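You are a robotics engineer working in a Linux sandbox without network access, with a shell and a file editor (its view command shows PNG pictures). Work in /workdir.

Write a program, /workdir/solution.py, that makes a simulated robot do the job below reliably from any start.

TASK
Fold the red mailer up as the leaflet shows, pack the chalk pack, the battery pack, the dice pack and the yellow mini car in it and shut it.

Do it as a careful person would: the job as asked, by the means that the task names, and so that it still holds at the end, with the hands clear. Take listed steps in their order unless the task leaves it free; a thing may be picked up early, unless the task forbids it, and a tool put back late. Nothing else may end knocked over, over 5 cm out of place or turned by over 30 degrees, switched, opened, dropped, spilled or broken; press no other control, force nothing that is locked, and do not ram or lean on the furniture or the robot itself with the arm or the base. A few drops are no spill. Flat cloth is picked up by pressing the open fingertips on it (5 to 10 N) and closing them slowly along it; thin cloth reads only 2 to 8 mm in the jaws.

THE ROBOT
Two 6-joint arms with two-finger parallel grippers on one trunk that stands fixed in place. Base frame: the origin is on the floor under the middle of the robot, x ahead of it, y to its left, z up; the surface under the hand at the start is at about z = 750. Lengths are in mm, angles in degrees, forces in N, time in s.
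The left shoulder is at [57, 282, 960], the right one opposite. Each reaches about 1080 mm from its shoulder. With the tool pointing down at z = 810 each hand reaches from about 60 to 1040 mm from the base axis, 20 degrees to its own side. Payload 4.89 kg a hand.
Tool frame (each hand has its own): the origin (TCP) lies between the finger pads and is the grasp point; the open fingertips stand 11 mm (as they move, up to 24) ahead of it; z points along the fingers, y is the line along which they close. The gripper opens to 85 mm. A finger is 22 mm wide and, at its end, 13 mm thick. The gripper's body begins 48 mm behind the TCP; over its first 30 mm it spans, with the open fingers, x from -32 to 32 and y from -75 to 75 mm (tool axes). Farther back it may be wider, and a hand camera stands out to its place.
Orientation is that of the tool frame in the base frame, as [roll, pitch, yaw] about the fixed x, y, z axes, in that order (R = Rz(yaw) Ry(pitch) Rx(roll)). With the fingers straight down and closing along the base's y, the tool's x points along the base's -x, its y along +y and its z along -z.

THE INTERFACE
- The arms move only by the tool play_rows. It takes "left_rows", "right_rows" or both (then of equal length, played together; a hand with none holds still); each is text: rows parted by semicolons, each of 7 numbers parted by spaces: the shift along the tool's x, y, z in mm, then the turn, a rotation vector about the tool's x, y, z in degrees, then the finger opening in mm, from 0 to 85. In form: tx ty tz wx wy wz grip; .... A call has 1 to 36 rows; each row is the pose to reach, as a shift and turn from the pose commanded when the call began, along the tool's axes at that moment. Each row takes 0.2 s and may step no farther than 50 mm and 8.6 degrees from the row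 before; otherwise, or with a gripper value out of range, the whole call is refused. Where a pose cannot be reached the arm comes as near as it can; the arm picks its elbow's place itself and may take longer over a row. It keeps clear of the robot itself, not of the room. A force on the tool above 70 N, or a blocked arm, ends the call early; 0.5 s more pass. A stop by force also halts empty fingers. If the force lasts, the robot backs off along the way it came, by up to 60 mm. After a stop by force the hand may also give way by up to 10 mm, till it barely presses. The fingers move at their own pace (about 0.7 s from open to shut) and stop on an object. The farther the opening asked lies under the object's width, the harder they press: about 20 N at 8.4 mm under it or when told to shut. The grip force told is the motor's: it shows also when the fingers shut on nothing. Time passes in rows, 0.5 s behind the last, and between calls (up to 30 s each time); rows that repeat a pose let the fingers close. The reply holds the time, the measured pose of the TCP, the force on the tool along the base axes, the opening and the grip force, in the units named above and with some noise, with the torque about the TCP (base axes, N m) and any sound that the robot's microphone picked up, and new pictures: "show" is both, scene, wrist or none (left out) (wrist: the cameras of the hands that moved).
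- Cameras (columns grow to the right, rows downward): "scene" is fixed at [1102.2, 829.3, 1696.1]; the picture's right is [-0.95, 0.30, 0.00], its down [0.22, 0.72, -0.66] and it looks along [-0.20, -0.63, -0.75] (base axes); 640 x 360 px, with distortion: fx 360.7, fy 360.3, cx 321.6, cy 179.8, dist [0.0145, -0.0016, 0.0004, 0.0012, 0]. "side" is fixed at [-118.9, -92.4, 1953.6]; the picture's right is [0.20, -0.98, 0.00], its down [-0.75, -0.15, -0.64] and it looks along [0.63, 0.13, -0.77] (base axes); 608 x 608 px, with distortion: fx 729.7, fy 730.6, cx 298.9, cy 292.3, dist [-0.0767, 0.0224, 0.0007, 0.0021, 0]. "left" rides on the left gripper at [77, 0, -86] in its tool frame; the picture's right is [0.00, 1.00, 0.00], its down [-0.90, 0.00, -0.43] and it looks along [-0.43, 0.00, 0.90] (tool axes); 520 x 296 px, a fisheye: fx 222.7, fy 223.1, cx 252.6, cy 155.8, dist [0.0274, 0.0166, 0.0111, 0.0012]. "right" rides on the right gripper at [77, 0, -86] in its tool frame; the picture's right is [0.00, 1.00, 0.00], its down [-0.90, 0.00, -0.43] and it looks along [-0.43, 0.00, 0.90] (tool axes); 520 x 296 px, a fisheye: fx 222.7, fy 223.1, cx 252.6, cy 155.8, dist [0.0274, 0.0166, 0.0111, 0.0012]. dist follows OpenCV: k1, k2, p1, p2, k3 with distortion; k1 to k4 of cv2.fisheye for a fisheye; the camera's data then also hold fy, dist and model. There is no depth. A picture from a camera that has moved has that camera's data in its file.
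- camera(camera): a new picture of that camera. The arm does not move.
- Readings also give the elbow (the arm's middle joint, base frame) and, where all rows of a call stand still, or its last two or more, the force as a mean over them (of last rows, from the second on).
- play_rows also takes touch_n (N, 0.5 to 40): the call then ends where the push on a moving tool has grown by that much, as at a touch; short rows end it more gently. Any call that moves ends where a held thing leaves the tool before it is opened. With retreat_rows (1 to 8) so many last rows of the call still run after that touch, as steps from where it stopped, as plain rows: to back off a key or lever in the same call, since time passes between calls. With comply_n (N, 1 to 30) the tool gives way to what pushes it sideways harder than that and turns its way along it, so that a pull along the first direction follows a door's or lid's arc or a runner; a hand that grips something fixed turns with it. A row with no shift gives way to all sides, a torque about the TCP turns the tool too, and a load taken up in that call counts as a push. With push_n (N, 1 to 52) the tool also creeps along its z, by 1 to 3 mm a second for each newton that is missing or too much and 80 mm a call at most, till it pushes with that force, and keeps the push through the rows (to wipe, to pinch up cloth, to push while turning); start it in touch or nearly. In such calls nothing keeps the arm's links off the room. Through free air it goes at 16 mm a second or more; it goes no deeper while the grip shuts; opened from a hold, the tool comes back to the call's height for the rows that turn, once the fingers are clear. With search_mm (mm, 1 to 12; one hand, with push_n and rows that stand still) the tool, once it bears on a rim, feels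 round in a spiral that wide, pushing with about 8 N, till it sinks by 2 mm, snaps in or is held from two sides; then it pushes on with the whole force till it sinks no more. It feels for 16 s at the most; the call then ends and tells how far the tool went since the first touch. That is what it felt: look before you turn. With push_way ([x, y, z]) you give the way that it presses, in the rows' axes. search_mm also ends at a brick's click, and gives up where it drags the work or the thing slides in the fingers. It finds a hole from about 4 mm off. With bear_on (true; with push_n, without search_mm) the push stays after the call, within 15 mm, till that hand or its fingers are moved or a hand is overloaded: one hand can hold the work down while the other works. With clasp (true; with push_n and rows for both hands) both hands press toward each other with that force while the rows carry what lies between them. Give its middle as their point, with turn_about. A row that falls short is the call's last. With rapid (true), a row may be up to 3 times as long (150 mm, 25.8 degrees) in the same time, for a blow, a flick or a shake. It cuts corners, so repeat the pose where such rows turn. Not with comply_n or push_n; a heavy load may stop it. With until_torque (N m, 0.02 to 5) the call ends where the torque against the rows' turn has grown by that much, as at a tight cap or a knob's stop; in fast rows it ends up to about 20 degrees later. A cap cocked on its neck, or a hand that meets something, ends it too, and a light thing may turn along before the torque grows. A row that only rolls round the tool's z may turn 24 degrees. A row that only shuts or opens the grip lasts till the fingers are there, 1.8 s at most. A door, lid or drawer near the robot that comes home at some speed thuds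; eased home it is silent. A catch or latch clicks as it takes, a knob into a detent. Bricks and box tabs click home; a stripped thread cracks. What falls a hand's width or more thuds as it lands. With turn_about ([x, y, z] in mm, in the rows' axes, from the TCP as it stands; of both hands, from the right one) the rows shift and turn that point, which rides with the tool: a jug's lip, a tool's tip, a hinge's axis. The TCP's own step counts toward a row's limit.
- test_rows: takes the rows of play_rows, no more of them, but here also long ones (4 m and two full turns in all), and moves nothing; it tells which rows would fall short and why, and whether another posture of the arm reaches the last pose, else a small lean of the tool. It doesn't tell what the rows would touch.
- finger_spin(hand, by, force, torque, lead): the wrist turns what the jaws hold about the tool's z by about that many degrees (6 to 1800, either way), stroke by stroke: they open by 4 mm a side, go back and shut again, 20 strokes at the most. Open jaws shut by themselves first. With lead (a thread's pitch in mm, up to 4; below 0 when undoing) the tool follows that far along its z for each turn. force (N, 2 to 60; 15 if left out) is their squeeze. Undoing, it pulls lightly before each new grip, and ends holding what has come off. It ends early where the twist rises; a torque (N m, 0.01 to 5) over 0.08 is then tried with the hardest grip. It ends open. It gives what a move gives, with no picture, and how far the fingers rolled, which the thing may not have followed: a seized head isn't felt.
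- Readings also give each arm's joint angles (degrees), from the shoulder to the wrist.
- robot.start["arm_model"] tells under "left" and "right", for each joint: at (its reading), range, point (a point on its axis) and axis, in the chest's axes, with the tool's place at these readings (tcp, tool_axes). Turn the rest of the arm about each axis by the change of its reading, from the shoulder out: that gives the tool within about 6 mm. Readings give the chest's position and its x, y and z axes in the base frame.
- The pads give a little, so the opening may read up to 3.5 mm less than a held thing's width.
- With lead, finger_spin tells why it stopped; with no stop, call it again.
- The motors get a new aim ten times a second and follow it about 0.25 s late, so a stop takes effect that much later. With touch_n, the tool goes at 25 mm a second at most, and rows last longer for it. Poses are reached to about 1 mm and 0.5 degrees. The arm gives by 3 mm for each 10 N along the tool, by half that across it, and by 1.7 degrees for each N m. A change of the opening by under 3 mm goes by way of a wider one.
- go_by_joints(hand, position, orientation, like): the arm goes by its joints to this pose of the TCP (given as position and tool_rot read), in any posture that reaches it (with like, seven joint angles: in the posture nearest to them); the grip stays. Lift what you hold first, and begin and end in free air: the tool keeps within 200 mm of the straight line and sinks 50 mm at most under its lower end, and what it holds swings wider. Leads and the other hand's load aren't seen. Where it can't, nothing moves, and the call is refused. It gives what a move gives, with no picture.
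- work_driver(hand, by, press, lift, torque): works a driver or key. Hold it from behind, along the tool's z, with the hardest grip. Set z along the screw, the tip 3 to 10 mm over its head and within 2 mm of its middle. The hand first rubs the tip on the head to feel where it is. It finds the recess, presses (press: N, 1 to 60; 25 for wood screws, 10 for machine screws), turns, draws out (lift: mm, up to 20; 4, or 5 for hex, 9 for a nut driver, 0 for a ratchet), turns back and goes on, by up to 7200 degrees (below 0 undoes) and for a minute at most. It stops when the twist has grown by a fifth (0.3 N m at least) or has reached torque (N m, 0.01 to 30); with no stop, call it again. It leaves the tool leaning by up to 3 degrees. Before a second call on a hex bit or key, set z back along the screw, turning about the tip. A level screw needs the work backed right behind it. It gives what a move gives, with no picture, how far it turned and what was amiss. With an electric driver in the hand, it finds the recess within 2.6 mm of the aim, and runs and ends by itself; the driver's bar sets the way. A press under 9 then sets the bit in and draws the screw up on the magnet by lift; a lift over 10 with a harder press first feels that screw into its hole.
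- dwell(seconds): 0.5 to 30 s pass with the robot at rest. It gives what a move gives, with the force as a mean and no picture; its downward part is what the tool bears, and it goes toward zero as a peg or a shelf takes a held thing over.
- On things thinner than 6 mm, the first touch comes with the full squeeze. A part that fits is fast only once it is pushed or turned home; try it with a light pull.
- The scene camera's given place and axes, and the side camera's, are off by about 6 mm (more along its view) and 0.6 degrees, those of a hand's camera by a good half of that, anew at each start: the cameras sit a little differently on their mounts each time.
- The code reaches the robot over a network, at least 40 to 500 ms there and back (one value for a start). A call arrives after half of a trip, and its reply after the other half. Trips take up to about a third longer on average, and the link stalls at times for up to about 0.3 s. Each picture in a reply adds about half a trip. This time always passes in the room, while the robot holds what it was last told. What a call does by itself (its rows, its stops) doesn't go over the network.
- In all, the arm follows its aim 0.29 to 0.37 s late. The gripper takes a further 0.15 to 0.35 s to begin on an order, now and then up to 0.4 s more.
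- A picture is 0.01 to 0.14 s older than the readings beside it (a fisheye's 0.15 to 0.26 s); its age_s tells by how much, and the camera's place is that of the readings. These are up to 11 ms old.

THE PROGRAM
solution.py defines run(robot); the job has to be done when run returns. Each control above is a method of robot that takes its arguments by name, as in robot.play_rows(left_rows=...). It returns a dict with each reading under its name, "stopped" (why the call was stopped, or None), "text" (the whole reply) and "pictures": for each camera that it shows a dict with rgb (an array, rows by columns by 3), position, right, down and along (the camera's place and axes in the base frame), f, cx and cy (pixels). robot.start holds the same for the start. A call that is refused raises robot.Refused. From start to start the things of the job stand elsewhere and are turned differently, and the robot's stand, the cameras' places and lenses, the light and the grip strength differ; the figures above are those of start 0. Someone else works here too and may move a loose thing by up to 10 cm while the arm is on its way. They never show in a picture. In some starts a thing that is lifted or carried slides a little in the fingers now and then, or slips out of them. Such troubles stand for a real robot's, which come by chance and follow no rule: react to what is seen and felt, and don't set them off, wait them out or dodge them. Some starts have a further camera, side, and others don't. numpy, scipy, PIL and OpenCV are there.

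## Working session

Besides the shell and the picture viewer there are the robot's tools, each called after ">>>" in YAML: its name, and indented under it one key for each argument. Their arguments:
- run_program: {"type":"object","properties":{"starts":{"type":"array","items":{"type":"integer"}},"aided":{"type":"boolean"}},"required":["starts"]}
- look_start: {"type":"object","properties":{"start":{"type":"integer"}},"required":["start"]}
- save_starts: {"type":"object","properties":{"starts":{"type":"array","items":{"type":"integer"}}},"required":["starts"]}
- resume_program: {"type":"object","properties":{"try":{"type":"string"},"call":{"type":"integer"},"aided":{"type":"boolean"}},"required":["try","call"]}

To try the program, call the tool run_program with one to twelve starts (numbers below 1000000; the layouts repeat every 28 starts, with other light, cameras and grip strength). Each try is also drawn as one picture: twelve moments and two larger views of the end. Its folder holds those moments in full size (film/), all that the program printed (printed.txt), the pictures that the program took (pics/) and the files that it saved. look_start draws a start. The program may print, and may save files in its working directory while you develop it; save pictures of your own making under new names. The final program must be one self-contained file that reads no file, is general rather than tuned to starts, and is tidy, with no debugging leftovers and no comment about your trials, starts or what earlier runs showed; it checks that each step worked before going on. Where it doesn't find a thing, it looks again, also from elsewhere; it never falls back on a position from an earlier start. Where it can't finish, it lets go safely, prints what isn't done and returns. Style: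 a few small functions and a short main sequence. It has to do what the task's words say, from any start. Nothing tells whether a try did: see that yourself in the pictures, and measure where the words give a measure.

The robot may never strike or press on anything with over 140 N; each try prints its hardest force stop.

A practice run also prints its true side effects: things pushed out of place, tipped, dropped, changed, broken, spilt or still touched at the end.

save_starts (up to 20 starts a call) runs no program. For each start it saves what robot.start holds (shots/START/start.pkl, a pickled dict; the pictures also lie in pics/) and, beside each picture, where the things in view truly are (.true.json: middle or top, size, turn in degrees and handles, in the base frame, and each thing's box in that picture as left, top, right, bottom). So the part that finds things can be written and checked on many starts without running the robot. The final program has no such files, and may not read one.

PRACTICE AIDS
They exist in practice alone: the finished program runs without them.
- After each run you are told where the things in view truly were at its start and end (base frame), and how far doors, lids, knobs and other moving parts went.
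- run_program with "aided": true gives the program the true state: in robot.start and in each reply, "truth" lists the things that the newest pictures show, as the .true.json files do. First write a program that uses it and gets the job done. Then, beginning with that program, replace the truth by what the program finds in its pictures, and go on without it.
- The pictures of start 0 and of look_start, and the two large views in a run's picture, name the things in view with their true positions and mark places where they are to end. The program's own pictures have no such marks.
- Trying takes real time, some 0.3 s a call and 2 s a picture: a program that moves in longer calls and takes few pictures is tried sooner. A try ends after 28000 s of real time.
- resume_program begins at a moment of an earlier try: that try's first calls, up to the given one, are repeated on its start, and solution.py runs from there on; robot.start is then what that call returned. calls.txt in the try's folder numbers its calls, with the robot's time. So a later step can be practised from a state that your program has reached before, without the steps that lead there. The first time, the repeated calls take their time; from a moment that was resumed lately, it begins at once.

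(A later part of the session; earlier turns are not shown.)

```bash
cd /workdir/src; cat 40_robot.py 60_plan.py 65_looking.py
```

```text
# ---------------------------------------------------------------- moving the hands

class Rig:
    """The robot, its latest readings and what is known of the room and the mailer."""

    def __init__(self, robot):
        self.robot, self.readings, self.heard = robot, dict(robot.start), ""
        self.room, self.mailer, self.expected = None, Mailer(), {}
        self.mounts = {camera: np.zeros(6) for camera in CAMERAS}
        self.hands = {name: Hand(self, name) for name in HANDS}

    def call(self, control, **arguments):
        reply = getattr(self.robot, control)(**arguments)
        self.readings.update(reply)
        self.heard += " ".join(re.findall(r"heard:.*", reply["text"]))
        return reply


class Hand:
    """One hand.  Poses and directions are in the mailer's frame unless another is named."""

    def __init__(self, rig, name):
        self.rig, self.name = rig, name
        self.aim = self.measured().opened(min(self.opening, 85))

    def reading(self, what):
        return np.array(self.rig.readings[f"{self.name}_{what}"], float)

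    @property
    def opening(self):
        return float(self.reading("opening"))

    @property
    def here(self):
        return self.rig.mailer.frame.inverse() @ self.aim

    def measured(self):
        return Pose(self.reading("position"), Rotation.from_euler("xyz", self.reading("tool_rot"), True).as_matrix())

    def felt(self, direction):
        """The force on the tool along a direction."""
        return self.reading("wrist_force") @ self.rig.mailer.frame.R @ direction

    def take_stock(self):
        """Work out the commanded pose anew from the measured one and from how the arm gives under load."""
        pose = self.measured()
        load = pose.R.T @ self.reading("wrist_force")
        give = load * (.17, .17, .3) if norm(load) > 2.5 else np.zeros(3)
        self.aim = pose.shifted(-pose.R @ give).opened(self.aim.grip)

    def row_text(self, pose):
        step = self.aim.inverse() @ pose
        numbers = (*step.p, *Rotation.from_matrix(step.R).as_rotvec(degrees=True), np.clip(pose.grip, 0, 85))
        return " ".join(f"{number:.2f}" for number in numbers)

    def play(self, rows, **options):
        """Play rows in the base frame, in as many calls as it takes.  Tells whether a touch ended them."""
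        while rows:
            near = itertools.takewhile(lambda row: np.trace(self.aim.R.T @ row.R) > -.7, rows[:36])
            count = max(1, len(list(near)))
            text = "; ".join(map(self.row_text, rows[:count]))
            reply = self.rig.call("play_rows", **{f"{self.name}_rows": text}, **options)
            self.aim, stopped, short = rows[count - 1], reply["stopped"], "out of reach" in reply["text"]
            if stopped or short or "push_n" in options:
                self.take_stock()
            if stopped and "held thing left" in stopped:
                done = int(re.search(r"row (\d+)", stopped).group(1))
                rows = between([self.aim, rows[done - 1]]) + rows[done:]
            elif stopped and "touch_n" in options:
                return True
            elif stopped:
                raise Trouble(f"the {self.name} arm was stopped: {stopped}")
            else:
                self.require(not short or norm(self.aim.p - rows[count - 1].p) < 6, f"the {self.name} hand fell short")
                rows = rows[count:]
        return False

    def move(self, *poses, step=45, hold=0, frame=None, **options):
        frame = frame or self.rig.mailer.frame
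        rows = between([self.aim] + [frame @ pose for pose in poses], step)
        return self.play(rows + rows[-1:] * hold, **options)

    def arrive(self, *poses, frame=None):
        """Move through free air and make sure of where the hand has come to."""
        self.move(*poses, frame=frame)
        goal = self.aim
        self.take_stock()
        if norm(self.aim.p - goal.p) > 3.5:
            self.move(goal, frame=WORLD)
            self.take_stock()
        self.require(norm(self.aim.p - goal.p) < 7, f"the {self.name} hand fell short")

    def travel(self, pose, frame=None):
        """Go to a pose in free air by a way that is clear of everything."""
        goal = (frame or self.rig.mailer.frame) @ pose
        self.arrive(*clear_way(self.rig, self.name, goal), frame=WORLD)

    def grip(self, opening, hold=2):
        self.move(self.here.opened(opening), hold=hold)

    def press(self, force, rows=6, aside=0.0, **options):
        way = [float(part) for part in self.aim.R.T @ -Z]
        self.play([self.aim.shifted(aside)] * rows, push_n=force, push_way=way, **options)

    def bear_down(self, force):
        """Press straight down, give way to any sideways strain, and go on pressing while the other hand works."""
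        self.press(force, 8, bear_on=True)
        self.press(force, 4, self.reading("wrist_force") * (.15, .15, 0), bear_on=True)

    def ease_off(self):
        self.move(self.measured().shifted(Z * 18).opened(self.aim.grip), frame=WORLD)
        self.take_stock()

    def wait(self, seconds):
        self.rig.call("dwell", seconds=seconds)

    def look(self, expected=()):
        """Measure the mailer again, which has to lie about where it lay when the step was planned."""
        before = self.rig.mailer.place
        measure(self.rig, shoot(self.rig), dict(expected))
        self.require(apart(self.rig.mailer.place, before) < 16, "the mailer has moved")

    def back_out(self):
        """Let go, and draw the fingers out of whatever they were doing."""
        self.take_stock()
        if self.reading("grasp_force") > 3 and self.opening > 1:
            self.grip(min(85, self.opening + 16))
        low = 210 - (self.aim.p[2] - TABLE)
        if low > 0:
            self.move(self.aim.backed(min(low, 70)), self.aim.backed(min(low, 70)).shifted(Z * low / 2), frame=WORLD, step=15)

    def require(self, condition, complaint):
        if not condition:
            raise Trouble(complaint)


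class Rehearsal:
    """Stands in for a hand: notes the poses that a step asks for and has everything go well."""

    opening = 0.0

    def __init__(self):
        self.poses, self.footing = [], []

    @property
    def here(self):
        return self.poses[-1]

    def move(self, *poses, **options):
        self.poses += poses

    arrive = travel = move

    def press(self, force, rows=6):
        """Note the fingers that need the table under them.  Before the front wall the other finger will do."""
        self.footing += [tip for tip in self.here.apply(tool_balls(self.here.grip)[:2]) if tip[1] > -HALF_DEPTH]

    def felt(self, direction):
        return 20.0

    def nothing(self, *arguments, **options):
        pass

    grip = ease_off = wait = look = require = nothing


# ---------------------------------------------------------------- planning

Way = namedtuple("Way", "hand work pin")
PLENTY = 40.0


class NoRoom(Trouble):
    """There is no place for the mailer at which a step leaves the margin that was asked for."""


def standing(rig, name):
    return posture(name, [rig.hands[name].aim]).balls


def free_gaps(rig, name, poses):
    """The least gaps that an arm on a path leaves to its limits, the other arm, the room, the mailer and the table."""
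    arm = posture(name, poses)
    balls = arm.balls[0]
    card = rig.mailer.tree(rig.expected).query(rig.mailer.frame.inverse().apply(balls))[0]
    gaps = np.array([rig.room.gap(balls), card, balls[..., 2] - TABLE + 10]) - RADII
    return np.r_[arm.slack.min(), gap_between(arm.balls, standing(rig, OTHER[name])) - 10, gaps.min((1, 2))]


def arched_path(start, goal, bulge, laps):
    """Poses from start to goal: the wrist bulges out on the way and the tool rolls by so many laps more."""
    def twist(R):
        rest = axes(R[:, 2], X).T @ R
        return atan(rest[1, 0], rest[0, 0])

    roll = wrap(twist(goal.R) - twist(start.R)) + 360 * laps
    first, last = start.backed(WRIST_TO_TCP), goal.backed(WRIST_TO_TCP)
    knots = [(0, 0), *((t, 1) for t in np.linspace(0, 1, 6 + int(abs(roll) / 30))), (1, 0)]
    poses = []
    for t, out in knots:
        R = axes((1 - t) * start.R[:, 2] + t * goal.R[:, 2], X) @ turn(Z, twist(start.R) + t * roll)
        wrist = Pose((1 - t) * first.p + t * last.p + out * bulge, R, start.grip + t * (goal.grip - start.grip))
        poses.append(wrist.backed(-WRIST_TO_TCP))
    return poses


def clear_way(rig, name, goal):
    """The shortest of several arched paths to the goal that keeps clear of everything."""
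    start = rig.hands[name].aim
    home = unit((SHOULDER[name] - (start.p + goal.p) / 2) * (1, 1, 0))
    wanted = np.minimum(free_gaps(rig, name, [start]), free_gaps(rig, name, [goal])).clip(max=25) - 4
    bulges = [up * Z + back * home for up in (0, 50, 110, 180, 260) for back in (0, 70, 160, -90)]
    passable = []
    for bulge, laps in itertools.product(sorted(bulges, key=norm), (0, 1, -1)):
        path = arched_path(start, goal, bulge, laps)
        gaps = free_gaps(rig, name, between(path, 30, 20))
        if (gaps >= wanted).all():
            return path
        if (gaps > wanted.clip(max=0) - 5).all():
            passable.append(((gaps - wanted).min(), path))
    if not passable:
        raise Trouble(f"no clear way for the {name} hand")
    return max(passable, key=lambda pair: pair[0])[1]


def viewpoint(target, bearing, tilt, distance):
    """The tool pose whose camera looks at the target from this side, tilt and distance."""
    R = leaning(heading(bearing), tilt - 10, heading(bearing))
    eye = target + distance * (heading(bearing) * sin(tilt) + Z * cos(tilt))
    return Pose(eye - R @ (77, 0, -86), R, 85)


def go_to_first(rig, name, poses, suits=lambda pose: True):
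    """Take the hand to the first of the poses that suits and that it can get to."""
    for pose in poses:
        if free_gaps(rig, name, [pose]).min() > 25 and suits(pose):
            try:
                path = clear_way(rig, name, pose)
            except Trouble:
                continue
            rig.hands[name].arrive(*path, frame=WORLD)
            return True
    return False


def watch(rig, name, suits=lambda pose: True):
    """Take the hand to its own side of the mailer, with its camera on it."""
    target = rig.mailer.frame.apply(vec(0, 30, 40))
    home = SHOULDER[name] - target
    outward = -1 if name == "left" else 1
    views = itertools.product((440, 540, 660), (10, -10, 30, -30, 55, -55, 80, -80), (42, 28, 55))
    return go_to_first(rig, name, (viewpoint(target, atan(home[1], home[0]) + outward * aside, tilt, distance)
                                   for distance, aside, tilt in views), suits)


def make_room(rig, name, path):
    """Get the other hand out of the way of this one's path, which is given in the base frame."""
    other, balls = OTHER[name], posture(name, path).balls

    def clear(pose):
        return gap_between(balls, posture(other, [pose]).balls)[0] > 35

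    if not clear(rig.hands[other].aim) and not watch(rig, other, clear):
        bearings = vec(0, 30, 60, 90) * (1 if other == "left" else -1)
        parks = [Pose(SHOULDER[other] + 380 * heading(b) + 150 * Z, axes(-Z, -heading(b)), 85) for b in bearings]
        if not go_to_first(rig, other, parks, clear):
            raise Trouble(f"the {other} hand cannot make room")


def rehearse(work, mailer):
    """The poses that tell whether a piece of work fits, and the points that need the table under them."""
    hand = Rehearsal()
    work(hand, mailer)
    kept = hand.poses[:1]
    for pose in hand.poses:
        marks = np.array([(0, 0, -WRIST_TO_TCP), (80, 0, 0)])
        if min(norm(pose.apply(marks) - seen.apply(marks)).max() for seen in kept) > 15:
            kept.append(pose)
    return kept, np.array([0 * Z, *hand.footing])


def rate_ways(room, step, mailer, places):
    """The margin that each way of doing a step leaves, by way and place."""
    rehearsals = {work: rehearse(work, mailer) for work in {way.work for way in step.ways}}
    card = mailer.tree(step.result)

    def rate(some):
        arms, margins = {}, []

        def arm(name, path):
            if (name, id(path)) not in arms:
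                held = posture(name, path, some)
                margin = np.minimum(room.margin(held), PLENTY)
                fits = margin > 0
                margin[fits] = np.minimum(margin[fits], gap_to_card(card, held.balls[fits], some[fits]))
                arms[name, id(path)] = held.balls, margin
            return arms[name, id(path)]

        for way in step.ways:
            path, footing = rehearsals[way.work]
            worker, margin = arm(way.hand, path)
            margin = np.minimum(margin, room.support(placed(footing, some)).min(-1))
            if way.pin:
                holder, holder_margin = arm(OTHER[way.hand], way.pin)
                margin = np.minimum(margin, holder_margin)
                fits = margin > 0
                margin[fits] = np.minimum(margin[fits], gap_between(worker[fits], holder[fits, -1:]))
            if step.errands:
                margin = np.minimum(margin, gap_to_card(card, posture(way.hand, step.errands).balls, some, FOREARM_ON))
            margins.append(margin)
        return margins

    return in_batches(rate, places, 150)


def lies_clear(room, step, mailer, places):
    """How clear of everything the mailer lies before and after a step, by place."""
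    return np.minimum(*(room.mailer_margin(shape, places) for shape in (mailer, mailer.bent(step.result))))


def ways_that_fit(rig, step, enough):
    """The ways in which a step can be done where the mailer lies, the roomiest first."""
    here = rig.mailer.place[None]
    if lies_clear(rig.room, step, rig.mailer, here)[0] < 0:
        return []
    margins = rate_ways(rig.room, step, rig.mailer, here)[:, 0]
    return [step.ways[i] for i in np.argsort(-margins, kind="stable") if margins[i] > enough]


def best_next_place(rig, steps, places, effort, enough):
    """The index of the place at which the most of the coming steps fit well, for the least effort."""
    score, live, mailer, best = -effort / 150, np.flatnonzero(np.isfinite(effort)), rig.mailer, None
    for step in steps:
        live = live[lies_clear(rig.room, step, mailer, places[live]) > enough]
        live = np.random.default_rng(0).permutation(live)[:4000]
        margins = np.atleast_2d(rate_ways(rig.room, step, mailer, places[live])).max(0)
        live, margins = live[margins > enough], margins[margins > enough]
        if not len(live):
            break
        score[live] += 5 + 6 * np.log(1.5 * margins / enough)
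        best = max([*live, *([] if best is None else [best])], key=score.__getitem__)
        mailer = mailer.bent(step.result)
    if best is None:
        raise NoRoom("there is no room for it")
    return best


def grip_margin(rig, grip, places):
    """How far an arm with this grip on the mailer stays from its limits, the room and the mailer, by place."""
    def margin(some):
        arm = posture(*grip, some)
        room = rig.room.margin(arm)
        fits = room > -20
        room[fits] = np.minimum(room[fits], gap_to_card(card, arm.balls[fits], some[fits]))
        return room

    card = rig.mailer.tree()
    return in_batches(margin, places, 2000)


def slide_graph(rig, places, grips, enough):
    """The moves between the places of a lattice, in one layer for each grip and a first one for having let go.

    Mailer and arm have to keep a margin, unless they have less of it already; tight places cost more.
    """
    listed, here = places.reshape(-1, 3), rig.mailer.place[None]
    clear = np.full(len(listed), -np.inf)
    near = (rig.room.support(at_height(listed[:, :2], TABLE)) > 40) & (abs(listed - here)[:, :2].max(1) < 390)
    clear[near] = rig.room.mailer_margin(rig.mailer, listed[near])
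    free = clear > min(enough / 2, rig.room.mailer_margin(rig.mailer, here)[0] - 2)
    wanted = min(8 + enough, max(grip_margin(rig, grip, here)[0] for grip in grips) - 3)
    node, links = np.arange(len(listed)).reshape(places.shape[:3]), []
    for layer, grip in enumerate(grips, 1):
        margin, offset = np.full(len(listed), -np.inf), layer * len(listed)
        margin[free] = grip_margin(rig, grip, listed[free])
        held, toll = margin > max(wanted, -15), 1 + np.clip(5 - np.minimum(clear, margin) / 5, 0, 20) ** 2 / 2
        a = np.flatnonzero(held)
        links.append((np.full(len(a), 250.0), a, a + offset))
        for shift in ((1, 0, 0), (0, 1, 0), (0, 0, 1), (1, 1, 0), (1, -1, 0)):
            b = np.roll(node, shift, (0, 1, 2)).ravel()[a]
            links.append((20 * norm(vec(*shift)) * (toll[a] + toll[b])[held[b]] / 2, a[held[b]] + offset, b[held[b]] + offset))
    lengths, *ends = map(np.concatenate, zip(*links))
    return sparse.csr_matrix((lengths, ends), (len(listed) * (len(grips) + 1),) * 2)


def slide_route(rig, steps, grips, turns, shunned, enough):
    """The legs, each a grip and a row of places, by which the mailer is best slid for the coming steps."""
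    offsets = np.arange(-400, 401, 20)
    places = np.stack(np.meshgrid(offsets, offsets, turns, indexing="ij"), -1) + rig.mailer.place
    listed = places.reshape(-1, 3)
    start = apart(listed, rig.mailer.place).argmin()
    effort, before = sparse.csgraph.dijkstra(slide_graph(rig, places, grips, enough), False, start, True)
    effort = effort[:len(listed)] + 900 * np.any([apart(listed, place) < 100 for place in shunned], 0)
    effort[start] = np.inf
    nodes = [best_next_place(rig, steps, listed, effort, enough + 4)]
    while nodes[0] != start:
        nodes.insert(0, before[nodes[0]])
    return [(grips[layer - 1], listed[[node % len(listed) for node in leg]])
            for layer, leg in itertools.groupby(nodes, lambda node: node // len(listed)) if layer]


def smoothed(track):
    """Closely spaced places along a track, which start and end gently."""
    track = np.c_[track[:, :2], np.unwrap(track[:, 2], period=360)]
    return ndimage.uniform_filter1d(np.repeat(track[[0, *range(len(track)), -1]], 4, 0), 8, 0, mode="nearest")[3:-2]

# ---------------------------------------------------------------- looking

def shoot(rig, cameras=CAMERAS):
    rig.call("dwell", seconds=.5)
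    return [View(rig, camera, rig.call("camera", camera=camera)["pictures"][camera]) for camera in cameras]


def measure(rig, views, expected):
    """Bring the mailer's place and the expected creases up to date.  Tells how well the views bear them out."""
    known = rig.mailer
    seen, share = measure_mailer(views, [known.bent(expected), known][:1 + bool(expected)], list(expected))
    if share > .4:
        known.place = (known.place + seen.place) / 2 if apart(known.place, seen.place) < 4 else seen.place
        known.angles.update({name: seen.angles[name] for name in expected})
    return share


def survey(rig, expected=()):
    """Look at the mailer from both sides, from elsewhere if need be, and at the board."""
    used, rig.expected = [], dict(expected)
    for _ in range(4):
        for name in HANDS:
            watch(rig, name, lambda pose: all(norm(pose.p - place) > 100 for place in used))
        views = shoot(rig)
        if measure(rig, views, rig.expected) > .55:
            rig.expected = {}
            board, score = best_place(in_all([*map(board_score, views)]), rig.room.board, (105, 105, 24), (15, 15, 8))
            rig.room.board = board if score > .5 else rig.room.board
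            return
        used += [hand.aim.p for hand in rig.hands.values()]
    raise Trouble("the mailer cannot be made out")


def peer(rig, name, target, asides):
    """Take the hand to where its camera looks down on the target from close by."""
    home = atan(*(SHOULDER[name] - target)[1::-1])
    return go_to_first(rig, name, [viewpoint(target, home + aside, tilt, distance)
                                   for aside in asides for tilt in (15, 25) for distance in (330, 280)])


def overview(rig):
    """Find the blank and the room roughly; if the arms hide them, draw these back."""
    for _ in range(3):
        rig.room = None
        views = shoot(rig)
        try:
            rig.room = find_room(views, find_blank(views[0]))
            rig.mailer = Mailer(find_blank(views[0]))
            return
        except Trouble as trouble:
            complaint = trouble
        for name, hand in rig.hands.items():
            hand.move(hand.aim.shifted((SHOULDER[name] + vec(330, 0, 150) - hand.aim.p) / 2), frame=WORLD)
    raise complaint


def get_bearings(rig):
    """Find everything, and learn from several pictures of the flat blank how the cameras sit on their mounts."""
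    for wanted in (.88, .8, .7, .6):
        overview(rig)
        views = []
        for name in HANDS:
            watch(rig, name)
        for name in HANDS:
            for aside in (-80, 80):
                peer(rig, name, rig.mailer.frame.apply(vec(0, 60, 0)), (aside, .7 * aside, .4 * aside))
                views += shoot(rig, [name])
            watch(rig, name)
        views += shoot(rig, HANDS)
        rig.mailer.place = best_place(overlap(views, rig.mailer), rig.mailer.place, (60, 60, 8), (10, 10, 4))[0]
        views += shoot(rig, ["scene"])
        fit_outline(views, rig.mailer, dict.fromkeys(CREASES, .01), rig.mounts, (14, 10, 8, 5, 3, 3))
        if agreement(views, rig.mailer) > wanted:
            rig.room = find_room(views, rig.mailer.place)
            return
        for mount in rig.mounts.values():
            mount[:] = 0
    raise Trouble("the pictures of the blank do not agree")


def search(rig, name, good):
    """Where a good lies, and any others in view.  The hand looks from where it stands, then all round board and mailer."""
    board, box = on_table(*rig.room.board).p, rig.mailer.frame.p
    around = [middle + 170 * heading(bearing) for middle in (board, box) for bearing in (0, 90, 180, 270)]
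    for target in [None, board, box, (board + box) / 2, *around]:
        if target is None or peer(rig, name, target, (0, 40, -40, 80, -80)):
            view, = shoot(rig, [name])
            spots = {other: spot for other in GOODS if (spot := spot_good(view, rig.room, other))}
            if good in spots and norm(spots[good].p - view.pose.p) < 560:
                return spots
    raise Trouble(f"the {good.name} is not to be found")
```

```bash
cd /workdir/src; cat 50_seeing.py
```

```text
# ---------------------------------------------------------------- pictures

class View:
    """One picture: how it maps to space, where it is red and where the robot or the leaflet hides things."""

    sights = {}

    def __init__(self, rig, camera, picture):
        self.camera, self.lens, self.mount = camera, picture, rig.mounts[camera]
        self.given = Pose(picture["position"], np.c_[picture["right"], picture["down"], picture["along"]])
        rgb = cv2.GaussianBlur(picture["rgb"].astype(np.float32), (0, 0), .6) + 2
        pixels = rgb[::4, ::4].reshape(-1, 3)
        grey = pixels[pixels.max(1) < 1.5 * pixels.min(1)]
        self.rgb = rgb / np.median(grey[grey.sum(1) >= np.median(grey.sum(1))], 0)
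        r, g, b = self.rgb.transpose(2, 0, 1)
        self.redness = r - (g + b) / 2
        red = (r > 1.5 * g) & (r > 1.5 * b) & (g < 1.35 * b)
        red &= ndimage.binary_erosion(red) | (self.redness > .55 * ndimage.maximum_filter(self.redness, 3))
        self.hidden, near_robot = self.robot_masks(rig)
        dark = (self.rgb.max(2) < np.where(near_robot, .45, .15)) & ~red
        self.card = np.where(red, 1, np.where(self.hidden | ndimage.binary_dilation(dark), 0, -1)).astype(np.float32)
        if rig.room:
            self.mask_leaflet(rig.room.leaflet)

    @property
    def pose(self):
        return self.given @ Pose(self.mount[:3], turn(self.mount[3:], 1.0))

    def project(self, points):
        x, y, z = np.moveaxis(self.pose.inverse().apply(points), -1, 0)
        k = self.lens["dist"]
        if self.lens["model"] == "fisheye":
            radius = np.hypot(x, y) + 1e-9
            angle = np.arctan2(radius, z)
            scale = angle * np.polyval([*k[::-1], 1], angle * angle) / radius
            u, v = x * scale, y * scale
        else:
            x, y = np.clip(np.array([x, y]) / np.maximum(z, 1), -2, 2)
            square = x * x + y * y
            scale = np.polyval([k[4], k[1], k[0], 1], square) + 2 * (k[2] * y + k[3] * x)
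            u, v = x * scale + k[3] * square, y * scale + k[2] * square
        return np.stack([self.lens["f"] * u + self.lens["cx"], self.lens["fy"] * v + self.lens["cy"]], -1)

    def rays(self, pixels=None):
        """The direction in which these pixels look, or all; none beyond the picture."""
        if self.camera not in self.sights:
            lens, (rows, columns) = self.lens, np.indices(self.rgb.shape[:2])
            flat = np.stack([(columns - lens["cx"]) / lens["f"], (rows - lens["cy"]) / lens["fy"]], -1)
            undistort = cv2.fisheye.undistortPoints if lens["model"] == "fisheye" else cv2.undistortPoints
            flat = undistort(flat.reshape(-1, 1, 2), np.eye(3), np.array(lens["dist"], float)).reshape(flat.shape)
            self.sights[self.camera] = unit(np.dstack([flat, np.ones(rows.shape)])).transpose(2, 0, 1).astype(np.float32)
        parts = [part if pixels is None else read_off(part, pixels) for part in self.sights[self.camera]]
        return np.stack(parts, -1) @ self.pose.R.T.astype(np.float32)

    def robot_masks(self, rig):
        """Where the picture shows the arms, and where it might."""
        def cover(balls, radii):
            balls = (balls - self.pose.p).astype(np.float32)
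            mask = (rays @ balls.T > np.sqrt(np.maximum(0, dot(balls, balls) - radii ** 2))).any(-1)
            return cv2.resize(mask.astype(np.uint8), self.rgb.shape[1::-1], interpolation=cv2.INTER_NEAREST) > 0

        rays, sure, maybe = self.rays()[::2, ::2], False, False
        for name, hand in rig.hands.items():
            balls = posture(name, [hand.measured().opened(min(hand.opening, 85))]).balls[0, 0]
            if name == self.camera:
                sure, maybe = sure | cover(balls[TOOL][:4], TOOL_RADII[:4]), maybe | cover(balls[TOOL][:6], TOOL_RADII[:6] + 25)
            else:
                sure, maybe = sure | cover(balls, RADII + 6), maybe | cover(balls, RADII + 35)
            sure |= cover(SHOULDER[name] - np.outer((0, 70, 140), Z), np.full(3, 80))
        return sure, maybe

    def mask_leaflet(self, leaflet):
        x, y = pierce(leaflet_sheet(leaflet), self.pose.p, self.rays())
        self.card[(abs(x) < SHEET[0] / 2 + 8) & (abs(y) < SHEET[1] / 2 + 8)] = 0

    def sample(self, image, points):
        """What a map of this picture holds where it shows the points."""
        return read_off(image, self.project(points))


def read_off(image, pixels):
    return ndimage.map_coordinates(image, np.moveaxis(pixels[..., ::-1], -1, 0), order=1)


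def pierce(plane, eye, rays):
    """Where rays from the eye meet the xy plane of a pose, in its axes; far out where they miss it."""
    eye, rays = plane.inverse().apply(eye), rays @ plane.R
    reach = -eye[2] / np.where(rays[..., 2] * eye[2] < 0, rays[..., 2], -1e-9 * eye[2])
    return eye[0] + reach * rays[..., 0], eye[1] + reach * rays[..., 1]


def best_place(score, around, span, step):
    """The place (x, y, yaw) that scores best and its score: first on a grid, then on finer ones."""
    span, step = vec(*span), vec(*step)
    for _ in range(3):
        offsets = [np.arange(-(half // stride), half // stride + 1) * stride for half, stride in zip(span, step)]
        places = around + np.array(list(itertools.product(*offsets)))
        scores = in_batches(score, places, 1000)
        around, span, step = places[scores.argmax()], np.minimum(span, step * 1.01), step / 3
    return around, scores.max()


def contrast(view, image, inner, outer, limit):
    """A score for places: by how much a map is higher at the inner points of a thing than at the outer ones."""
    def score(places):
        inside, outside = (view.sample(image, placed(points, places)) for points in (inner, outer))
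        return np.clip(np.where(inside * outside == 0, 0, inside - outside), -limit, limit).mean(-1) / limit
    return score


def rim_pairs(size, gaps):
    """Points just inside and just outside the rim of a rectangle."""
    rim, out = rim_of(rectangle(size), 40)
    return (np.vstack([rim + s * gap * out for gap in gaps]) for s in (-1, 1))


# ---------------------------------------------------------------- finding the room

CELL = 5.0
PLAN = np.stack(np.meshgrid(np.arange(0, 1400, CELL), np.arange(-1000, 1200, CELL), TABLE), -1)[:, :, 0]


def find_blank(view):
    """The place of the flat blank: the largest red patch on the plane of the table, within the arms' reach."""
    patches, count = ndimage.label((view.sample(view.card, PLAN) > 0) & (norm(PLAN[..., :2] - (100, 0)) < 1000))
    if not count:
        raise Trouble("nothing red is in view")
    middle = PLAN[patches == np.bincount(patches.ravel())[1:].argmax() + 1].mean(0)
    place, score = best_place(overlap([view], Mailer()), vec(*middle[:2], 0), (120, 120, 180), (15, 15, 9))
    if score < .6:
        raise Trouble("no flat blank is in view")
    return place


def edge_map(views):
    """For each cell of the table's plane, the edge that the views show there, as the square of its normal."""
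    edges, count = 0, 1
    for view in views:
        pixels = view.project(PLAN)
        plain = ndimage.binary_erosion(read_off(view.card, pixels) < -.99)
        for channel in np.log(view.rgb).transpose(2, 0, 1):
            down, across = np.gradient(read_off(channel, pixels))
            slope = across + 1j * down
            edges = edges + plain * slope ** 2 / (abs(slope) ** 2 + .04 ** 2)
        count = count + plain
    return edges / count


def find_table(views, blank):
    """The place of the table's front edge: a long straight edge before the blank, with another a table's depth behind."""
    edges, line = edge_map(views), np.arange(-600, 600, 12)[:, None] * X

    def place(guesses):
        return np.c_[blank[:2] - guesses[:, :1] * heading(guesses[:, 2] + 90)[:, :2], guesses[:, 2]]

    def score(guesses):
        points = placed(np.vstack([line, line + DEPTH * Y]), place(guesses))
        found = read_off(edges, (points - PLAN[0, 0])[..., :2] / CELL).mean(-1)
        return -(found * np.exp(-2j * np.radians(guesses[:, 2]))).real

    facing = atan(blank[1], blank[0]) - 90
    return place(best_place(score, vec(DEPTH / 2, 0, facing), (DEPTH / 2 - 30, 0, 90), (6, 1, 1))[0][None])[0]


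def in_all(scores):
    return lambda places: sum(score(places) for score in scores)


def on_the_table(table, what, scores, swing, step):
    """The place on the table that scores best."""
    def place(guesses):
        return np.c_[placed(at_height(guesses[:, :2], 0), table[None])[0, :, :2], guesses[:, 2] + table[2]]

    guess, best = best_place(lambda guesses: in_all(scores)(place(guesses)), vec(0, DEPTH / 2, 0),
                             (800, DEPTH / 2 - 40, swing), (24, 24, step))
    if best < .3:
        raise Trouble(f"the {what} is not in view")
    return place(guess[None])[0]


def leaflet_score(view, blank):
    """A score for places of the leaflet, whose paper is warmer in colour than wall and table."""
    warm = np.clip(np.log(view.rgb[..., 0] / view.rgb[..., 2]), -.1, .2) + 1
    warm[shows(view, Mailer(blank), view.rays()) | view.hidden | (view.rgb.max(2) < .15)] = 0
    return contrast(view, warm, *(LEANING_SHEET.apply(points) for points in rim_pairs(SHEET, (6, 22))), .1)


def board_score(view):
    r, g, b = view.rgb.transpose(2, 0, 1)
    wood = np.where(view.hidden | (view.card > 0), 0, 1 + (g > 1.2 * b) * (r > g) * 1.0)
    return contrast(view, wood, *(points + BOARD[2] * Z for points in rim_pairs(BOARD, (6, 20))), 1)


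def find_room(views, blank):
    table = find_table(views, blank)
    leaflet = on_the_table(table, "leaflet", [leaflet_score(view, blank) for view in views], 35, 7)
    for view in views:
        view.mask_leaflet(leaflet)
    return Room(table, leaflet, on_the_table(table, "board", [board_score(view) for view in views], 90, 12))


# ---------------------------------------------------------------- measuring the mailer

Outline = namedtuple("Outline", "points panels errors slopes due")


def overlap(views, mailer):
    """A score for places: how much of the mailer would lie where the pictures are red."""
    points = mailer.points(COARSE)
    return lambda places: np.mean([view.sample(view.card, placed(points, places)).mean(-1) for view in views], 0)


def faces_toward(view, mailer):
    """The pose of that face of each panel which the camera sees."""
    frame, eye = mailer.frame, view.pose.p
    poses = {name: frame @ pose for name, pose in folded(mailer.angles).items()}
    return {name: pose.backed(-CARD * ((eye - pose.p) @ pose.R[:, 2] > 0)) for name, pose in poses.items()}


def shows(view, mailer, rays, names=PANELS):
    """Which of the rays meet one of these panels."""
    met, eye, faces = np.zeros(rays.shape[:-1], bool), view.pose.p, faces_toward(view, mailer)
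    for name in names:
        spots = np.stack([*pierce(faces[name], eye, rays), np.ones(met.shape)], -1)
        met |= (spots @ BOUNDS[name].T).max(-1) < 0
    return met


def outline_errors(view, mailer, reach):
    """Points of the mailer's outline that the view shows, each with its panel and how far off the seen edge is.

    Also gives, for each point, by how much a shift of it would lessen that error.  Errors are in
    multiples of what is usual.
    """
    faces = faces_toward(view, mailer)
    points = np.vstack([faces[name].apply(RIMS[name][0]) for name in PANELS])
    outward = np.vstack([RIMS[name][1] @ faces[name].R.T for name in PANELS])
    panel = np.repeat(np.arange(len(PANELS)), [len(RIMS[name][0]) for name in PANELS])
    normals = np.array([face.R[:, 2] for face in faces.values()])[panel]
    pixels = view.project(points)
    slopes = np.stack([view.project(points + axis) - pixels for axis in (X, Y, Z)], 1)
    across = unit(dot(slopes.swapaxes(1, 2), np.cross(normals, outward)[:, None])[:, ::-1] * (1, -1) + 1e-9)
    slopes = dot(slopes, across[:, None])
    sense = np.sign(dot(slopes, outward))[:, None]
    across, slopes = across * sense, slopes * sense

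    def beside(offsets):
        return pixels[:, None] + across[:, None] * offsets[..., None]

    probes = beside(np.maximum(1, norm(slopes))[:, None] * vec(-1.5, 1.5, 4))
    rays = view.rays(probes)
    outlined = (shows(view, mailer, rays) == (True, False, False)).all(1) & (norm(rays).min(1) > .9)
    offsets = np.arange(-reach, reach + .1, .5)
    red = read_off(view.card, beside(offsets)) > .5
    ends = np.where(red[:, :-1] & ~red[:, 1:], abs(offsets[:-1]), np.inf)
    around = offsets[ends.argmin(1), None] + np.linspace(-2.5, 2.5, 11)
    card, redness = read_off(view.card, beside(around)), read_off(view.redness, beside(around))
    good = outlined & np.isfinite(ends.min(1)) & (card[:, :2].min(1) > .9) & (card[:, -2:].max(1) < -.9)
    share = (redness - redness[:, -1:]) / np.maximum(redness[:, :1] - redness[:, -1:], .02)
    errors = around[:, 0] + .5 * share.clip(0, 1.1).sum(1) - .25
    usual = np.hypot(.6, .7 * norm(slopes))
    due = outlined & (abs(read_off(view.card, beside(vec(-2, 2)))).min(1) > .9)
    return Outline(points[good], panel[good], (errors / usual)[good], (slopes / usual[:, None])[good], (due | good).sum())


def linearised(view, mailer, reach):
    """Outline errors, and how they change with the place, the creases and the mounts of the cameras."""
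    points, panel, errors, slopes, _ = outline_errors(view, mailer, reach)
    frame, poses, camera = mailer.frame, folded(mailer.angles), view.pose

    def turning(axis, pivot):
        return dot(slopes, np.cross(np.radians(axis), points - pivot))

    columns = [slopes[:, 0], slopes[:, 1], turning(Z, frame.p)]
    for name in CREASES:
        pose, moved = frame @ poses[name], np.isin(panel, [list(PANELS).index(far) for far in carried_by(name)])
        columns.append(moved * turning(pose.R @ np.cross(PANELS[name].out, Z), pose.apply(PANELS[name].hinge + Z * CARD / 2)))
    mount = np.array([*(-slopes @ axis for axis in camera.R.T), *(-turning(axis, camera.p) for axis in camera.R.T)])
    columns += [column * (name == view.camera) for name in CAMERAS for column in mount]
    return errors, np.array(columns).T


def fit_outline(views, mailer, doubt, mounts=None, reaches=(8, 5, 3, 3)):
    """Move the mailer till its outline lies on the pictures' red edges.

    The doubt says how far each crease may be off.  Mounts that are given are set right in the same go.
    """
    mount_doubt = np.hstack([vec(6, 6, 9, .6, .6, .6) * (1 if name == "scene" else .55) for name in CAMERAS])
    spread = np.r_[40, 40, 15, [doubt[name] for name in CREASES], mount_doubt * (1 if mounts else 1e-4)]
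    gone = np.zeros(len(spread))
    for reach in reaches:
        errors, slopes = (np.concatenate(parts) for parts in zip(*(linearised(view, mailer, reach) for view in views)))
        step, weights = 0 * gone, np.ones(len(errors))
        for scale in (4, 2, 1, 1, 1):
            weighted = slopes.T * weights / 4
            step = np.linalg.solve(weighted @ slopes + np.diag(spread ** -2.), weighted @ errors - gone / spread ** 2)
            weights = 1 / (1 + ((errors - slopes @ step) / scale) ** 2) ** 2
        gone += step
        mailer.place = mailer.place + step[:3]
        mailer.angles = {name: mailer.angles[name] + change for name, change in zip(CREASES, step[3:])}
        for name, change in zip(CAMERAS if mounts else (), step[-18:].reshape(3, 6)):
            mounts[name] += change


def agreement(views, mailer):
    """The share of the mailer's outline that the pictures bear out."""
    outlines = [outline_errors(view, mailer, 4) for view in views]
    return sum((abs(outline.errors) < 2).sum() for outline in outlines) / (10 + sum(outline.due for outline in outlines))


def scan_crease(views, mailer, name):
    """The angle of a crease at which its panels best explain the red that the rest leaves unexplained."""
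    moving, poses, now = carried_by(name), folded(mailer.angles), mailer.angles[name]
    crease = mailer.frame @ poses[name] @ Pose(PANELS[name].hinge + Z * CARD / 2, np.eye(3))
    relative = {far: crease.inverse() @ mailer.frame @ poses[far] for far in moving}
    angles = np.r_[now, np.arange(0 if PANELS[name].parent == "base" else -72, 125, 6)]
    spins = (crease.R @ turn(np.cross(PANELS[name].out, Z), angles - now)).swapaxes(1, 2)
    points = crease.p + np.vstack([relative[far].apply(FINE[far]) for far in moving]) @ spins
    normals = np.vstack([np.tile(relative[far].R[:, 2], (len(FINE[far]), 1)) for far in moving]) @ spins
    area = 0
    for view in views:
        rays = unit(points - view.pose.p)
        bare = ~shows(view, mailer, rays, [other for other in PANELS if other not in moving])
        area = area + 64 * (view.sample(view.card, points) * bare * abs(dot(rays, normals))).sum(1)
    return angles[np.argmax(area - 250 * (angles != now) - 4 * abs(angles - now))]


def misfit(views, mailer):
    """The area that is red in the pictures but not in the model, or the other way round."""
    middle, area = mailer.frame.apply(vec(0, 60, 30)), 0
    for view in views:
        rays, card = view.rays()[::3, ::3], view.card[::3, ::3]
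        near = (card != 0) & (norm(np.cross(rays, middle - view.pose.p)) < 450)
        wrong = shows(view, mailer, rays[near]) != (card[near] > 0)
        area += wrong.sum() * (3 * norm(middle - view.pose.p) / view.lens["f"]) ** 2
    return area


def measure_mailer(views, guesses, loose):
    """The mailer as the pictures show it, and how well they agree with it.

    Earlier guesses and simpler readings of the pictures are kept unless a later one fits clearly better.
    """
    def fitted(guess, scan):
        mailer = guess.bent({})
        doubt = {name: 10 if name in loose else 3 if abs(angle) > 3 else .5 for name, angle in guess.angles.items()}
        for _ in range(2 if scan else 0):
            for name in loose:
                mailer.angles[name] = scan_crease(views, mailer, name)
        fit_outline(views, mailer, doubt)
        return mailer

    def searched(guess):
        return Mailer(best_place(overlap(views, guess), guess.place, (140, 140, 40), (20, 20, 10))[0], guess.angles)

    best, least, share = None, np.inf, 0
    for starts in (guesses, map(searched, guesses)):
        for guess, scan in itertools.product(starts, (False, True)[:1 + bool(loose)]):
            mailer = fitted(guess, scan)
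            area = misfit(views, mailer)
            if area < least - 700:
                best, least, share = mailer, area, agreement(views, mailer)
        if share > .55:
            break
    return best, share


# ---------------------------------------------------------------- finding the goods

Good = namedtuple("Good", "name size colour set_down shove_to")
GOODS = (Good("chalk pack", (74, 33, 17), lambda r, g, b: (g > 1.25 * r) & (g > 1.15 * b), -30, -61),
         Good("battery pack", (54, 31, 17), lambda r, g, b: (b > 1.3 * g) & (r > 1.1 * g) & (b > r), 0, -28),
         Good("dice pack", (68, 20, 19), lambda r, g, b: (b > 1.45 * g) & (g > 1.15 * r), 20, -2),
         Good("yellow mini car", (68, 29, 21), lambda r, g, b: (g > 2.3 * b) & (g < r) & (r < 1.45 * g), 40, None))


def spot_good(view, room, good):
    """Where this view shows a good on the table or the board, with x along it, or None."""
    def on_level(pixels, floor):
        level = Pose(Z * (TABLE + floor + .65 * good.size[2]), np.eye(3))
        return np.stack([*pierce(level, view.pose.p, view.rays(pixels)), np.full(len(pixels), TABLE)], -1)

    coloured = good.colour(*view.rgb.transpose(2, 0, 1)) & (view.rgb.max(2) > .2)
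    patches, _ = ndimage.label(ndimage.binary_dilation(coloured, iterations=2))
    best = (.3, None)
    for label, box in enumerate(ndimage.find_objects(patches), 1):
        pixels = (np.argwhere(coloured[box] & (patches[box] == label)) + (box[0].start, box[1].start))[:, ::-1] * 1.0
        middle = on_level(pixels.mean(0)[None], BOARD[2])
        if len(pixels) < 10 or not -12 < on_table(*room.table).inverse().apply(middle[0])[1] < DEPTH:
            continue
        on_board = block(on_table(*room.board), BOARD).distance(middle)[0] < 0
        centre, sides, angle = cv2.minAreaRect(on_level(pixels, BOARD[2] * on_board)[:, :2].astype(np.float32))
        ratios = np.sort(sides)[::-1] / good.size[:2] + 1e-6
        likeness = np.prod(np.minimum(ratios, 1 / ratios))
        if likeness > best[0]:
            best = (likeness, on_table(*centre, angle + 90 * (sides[1] > sides[0])))
    return best[1]
```

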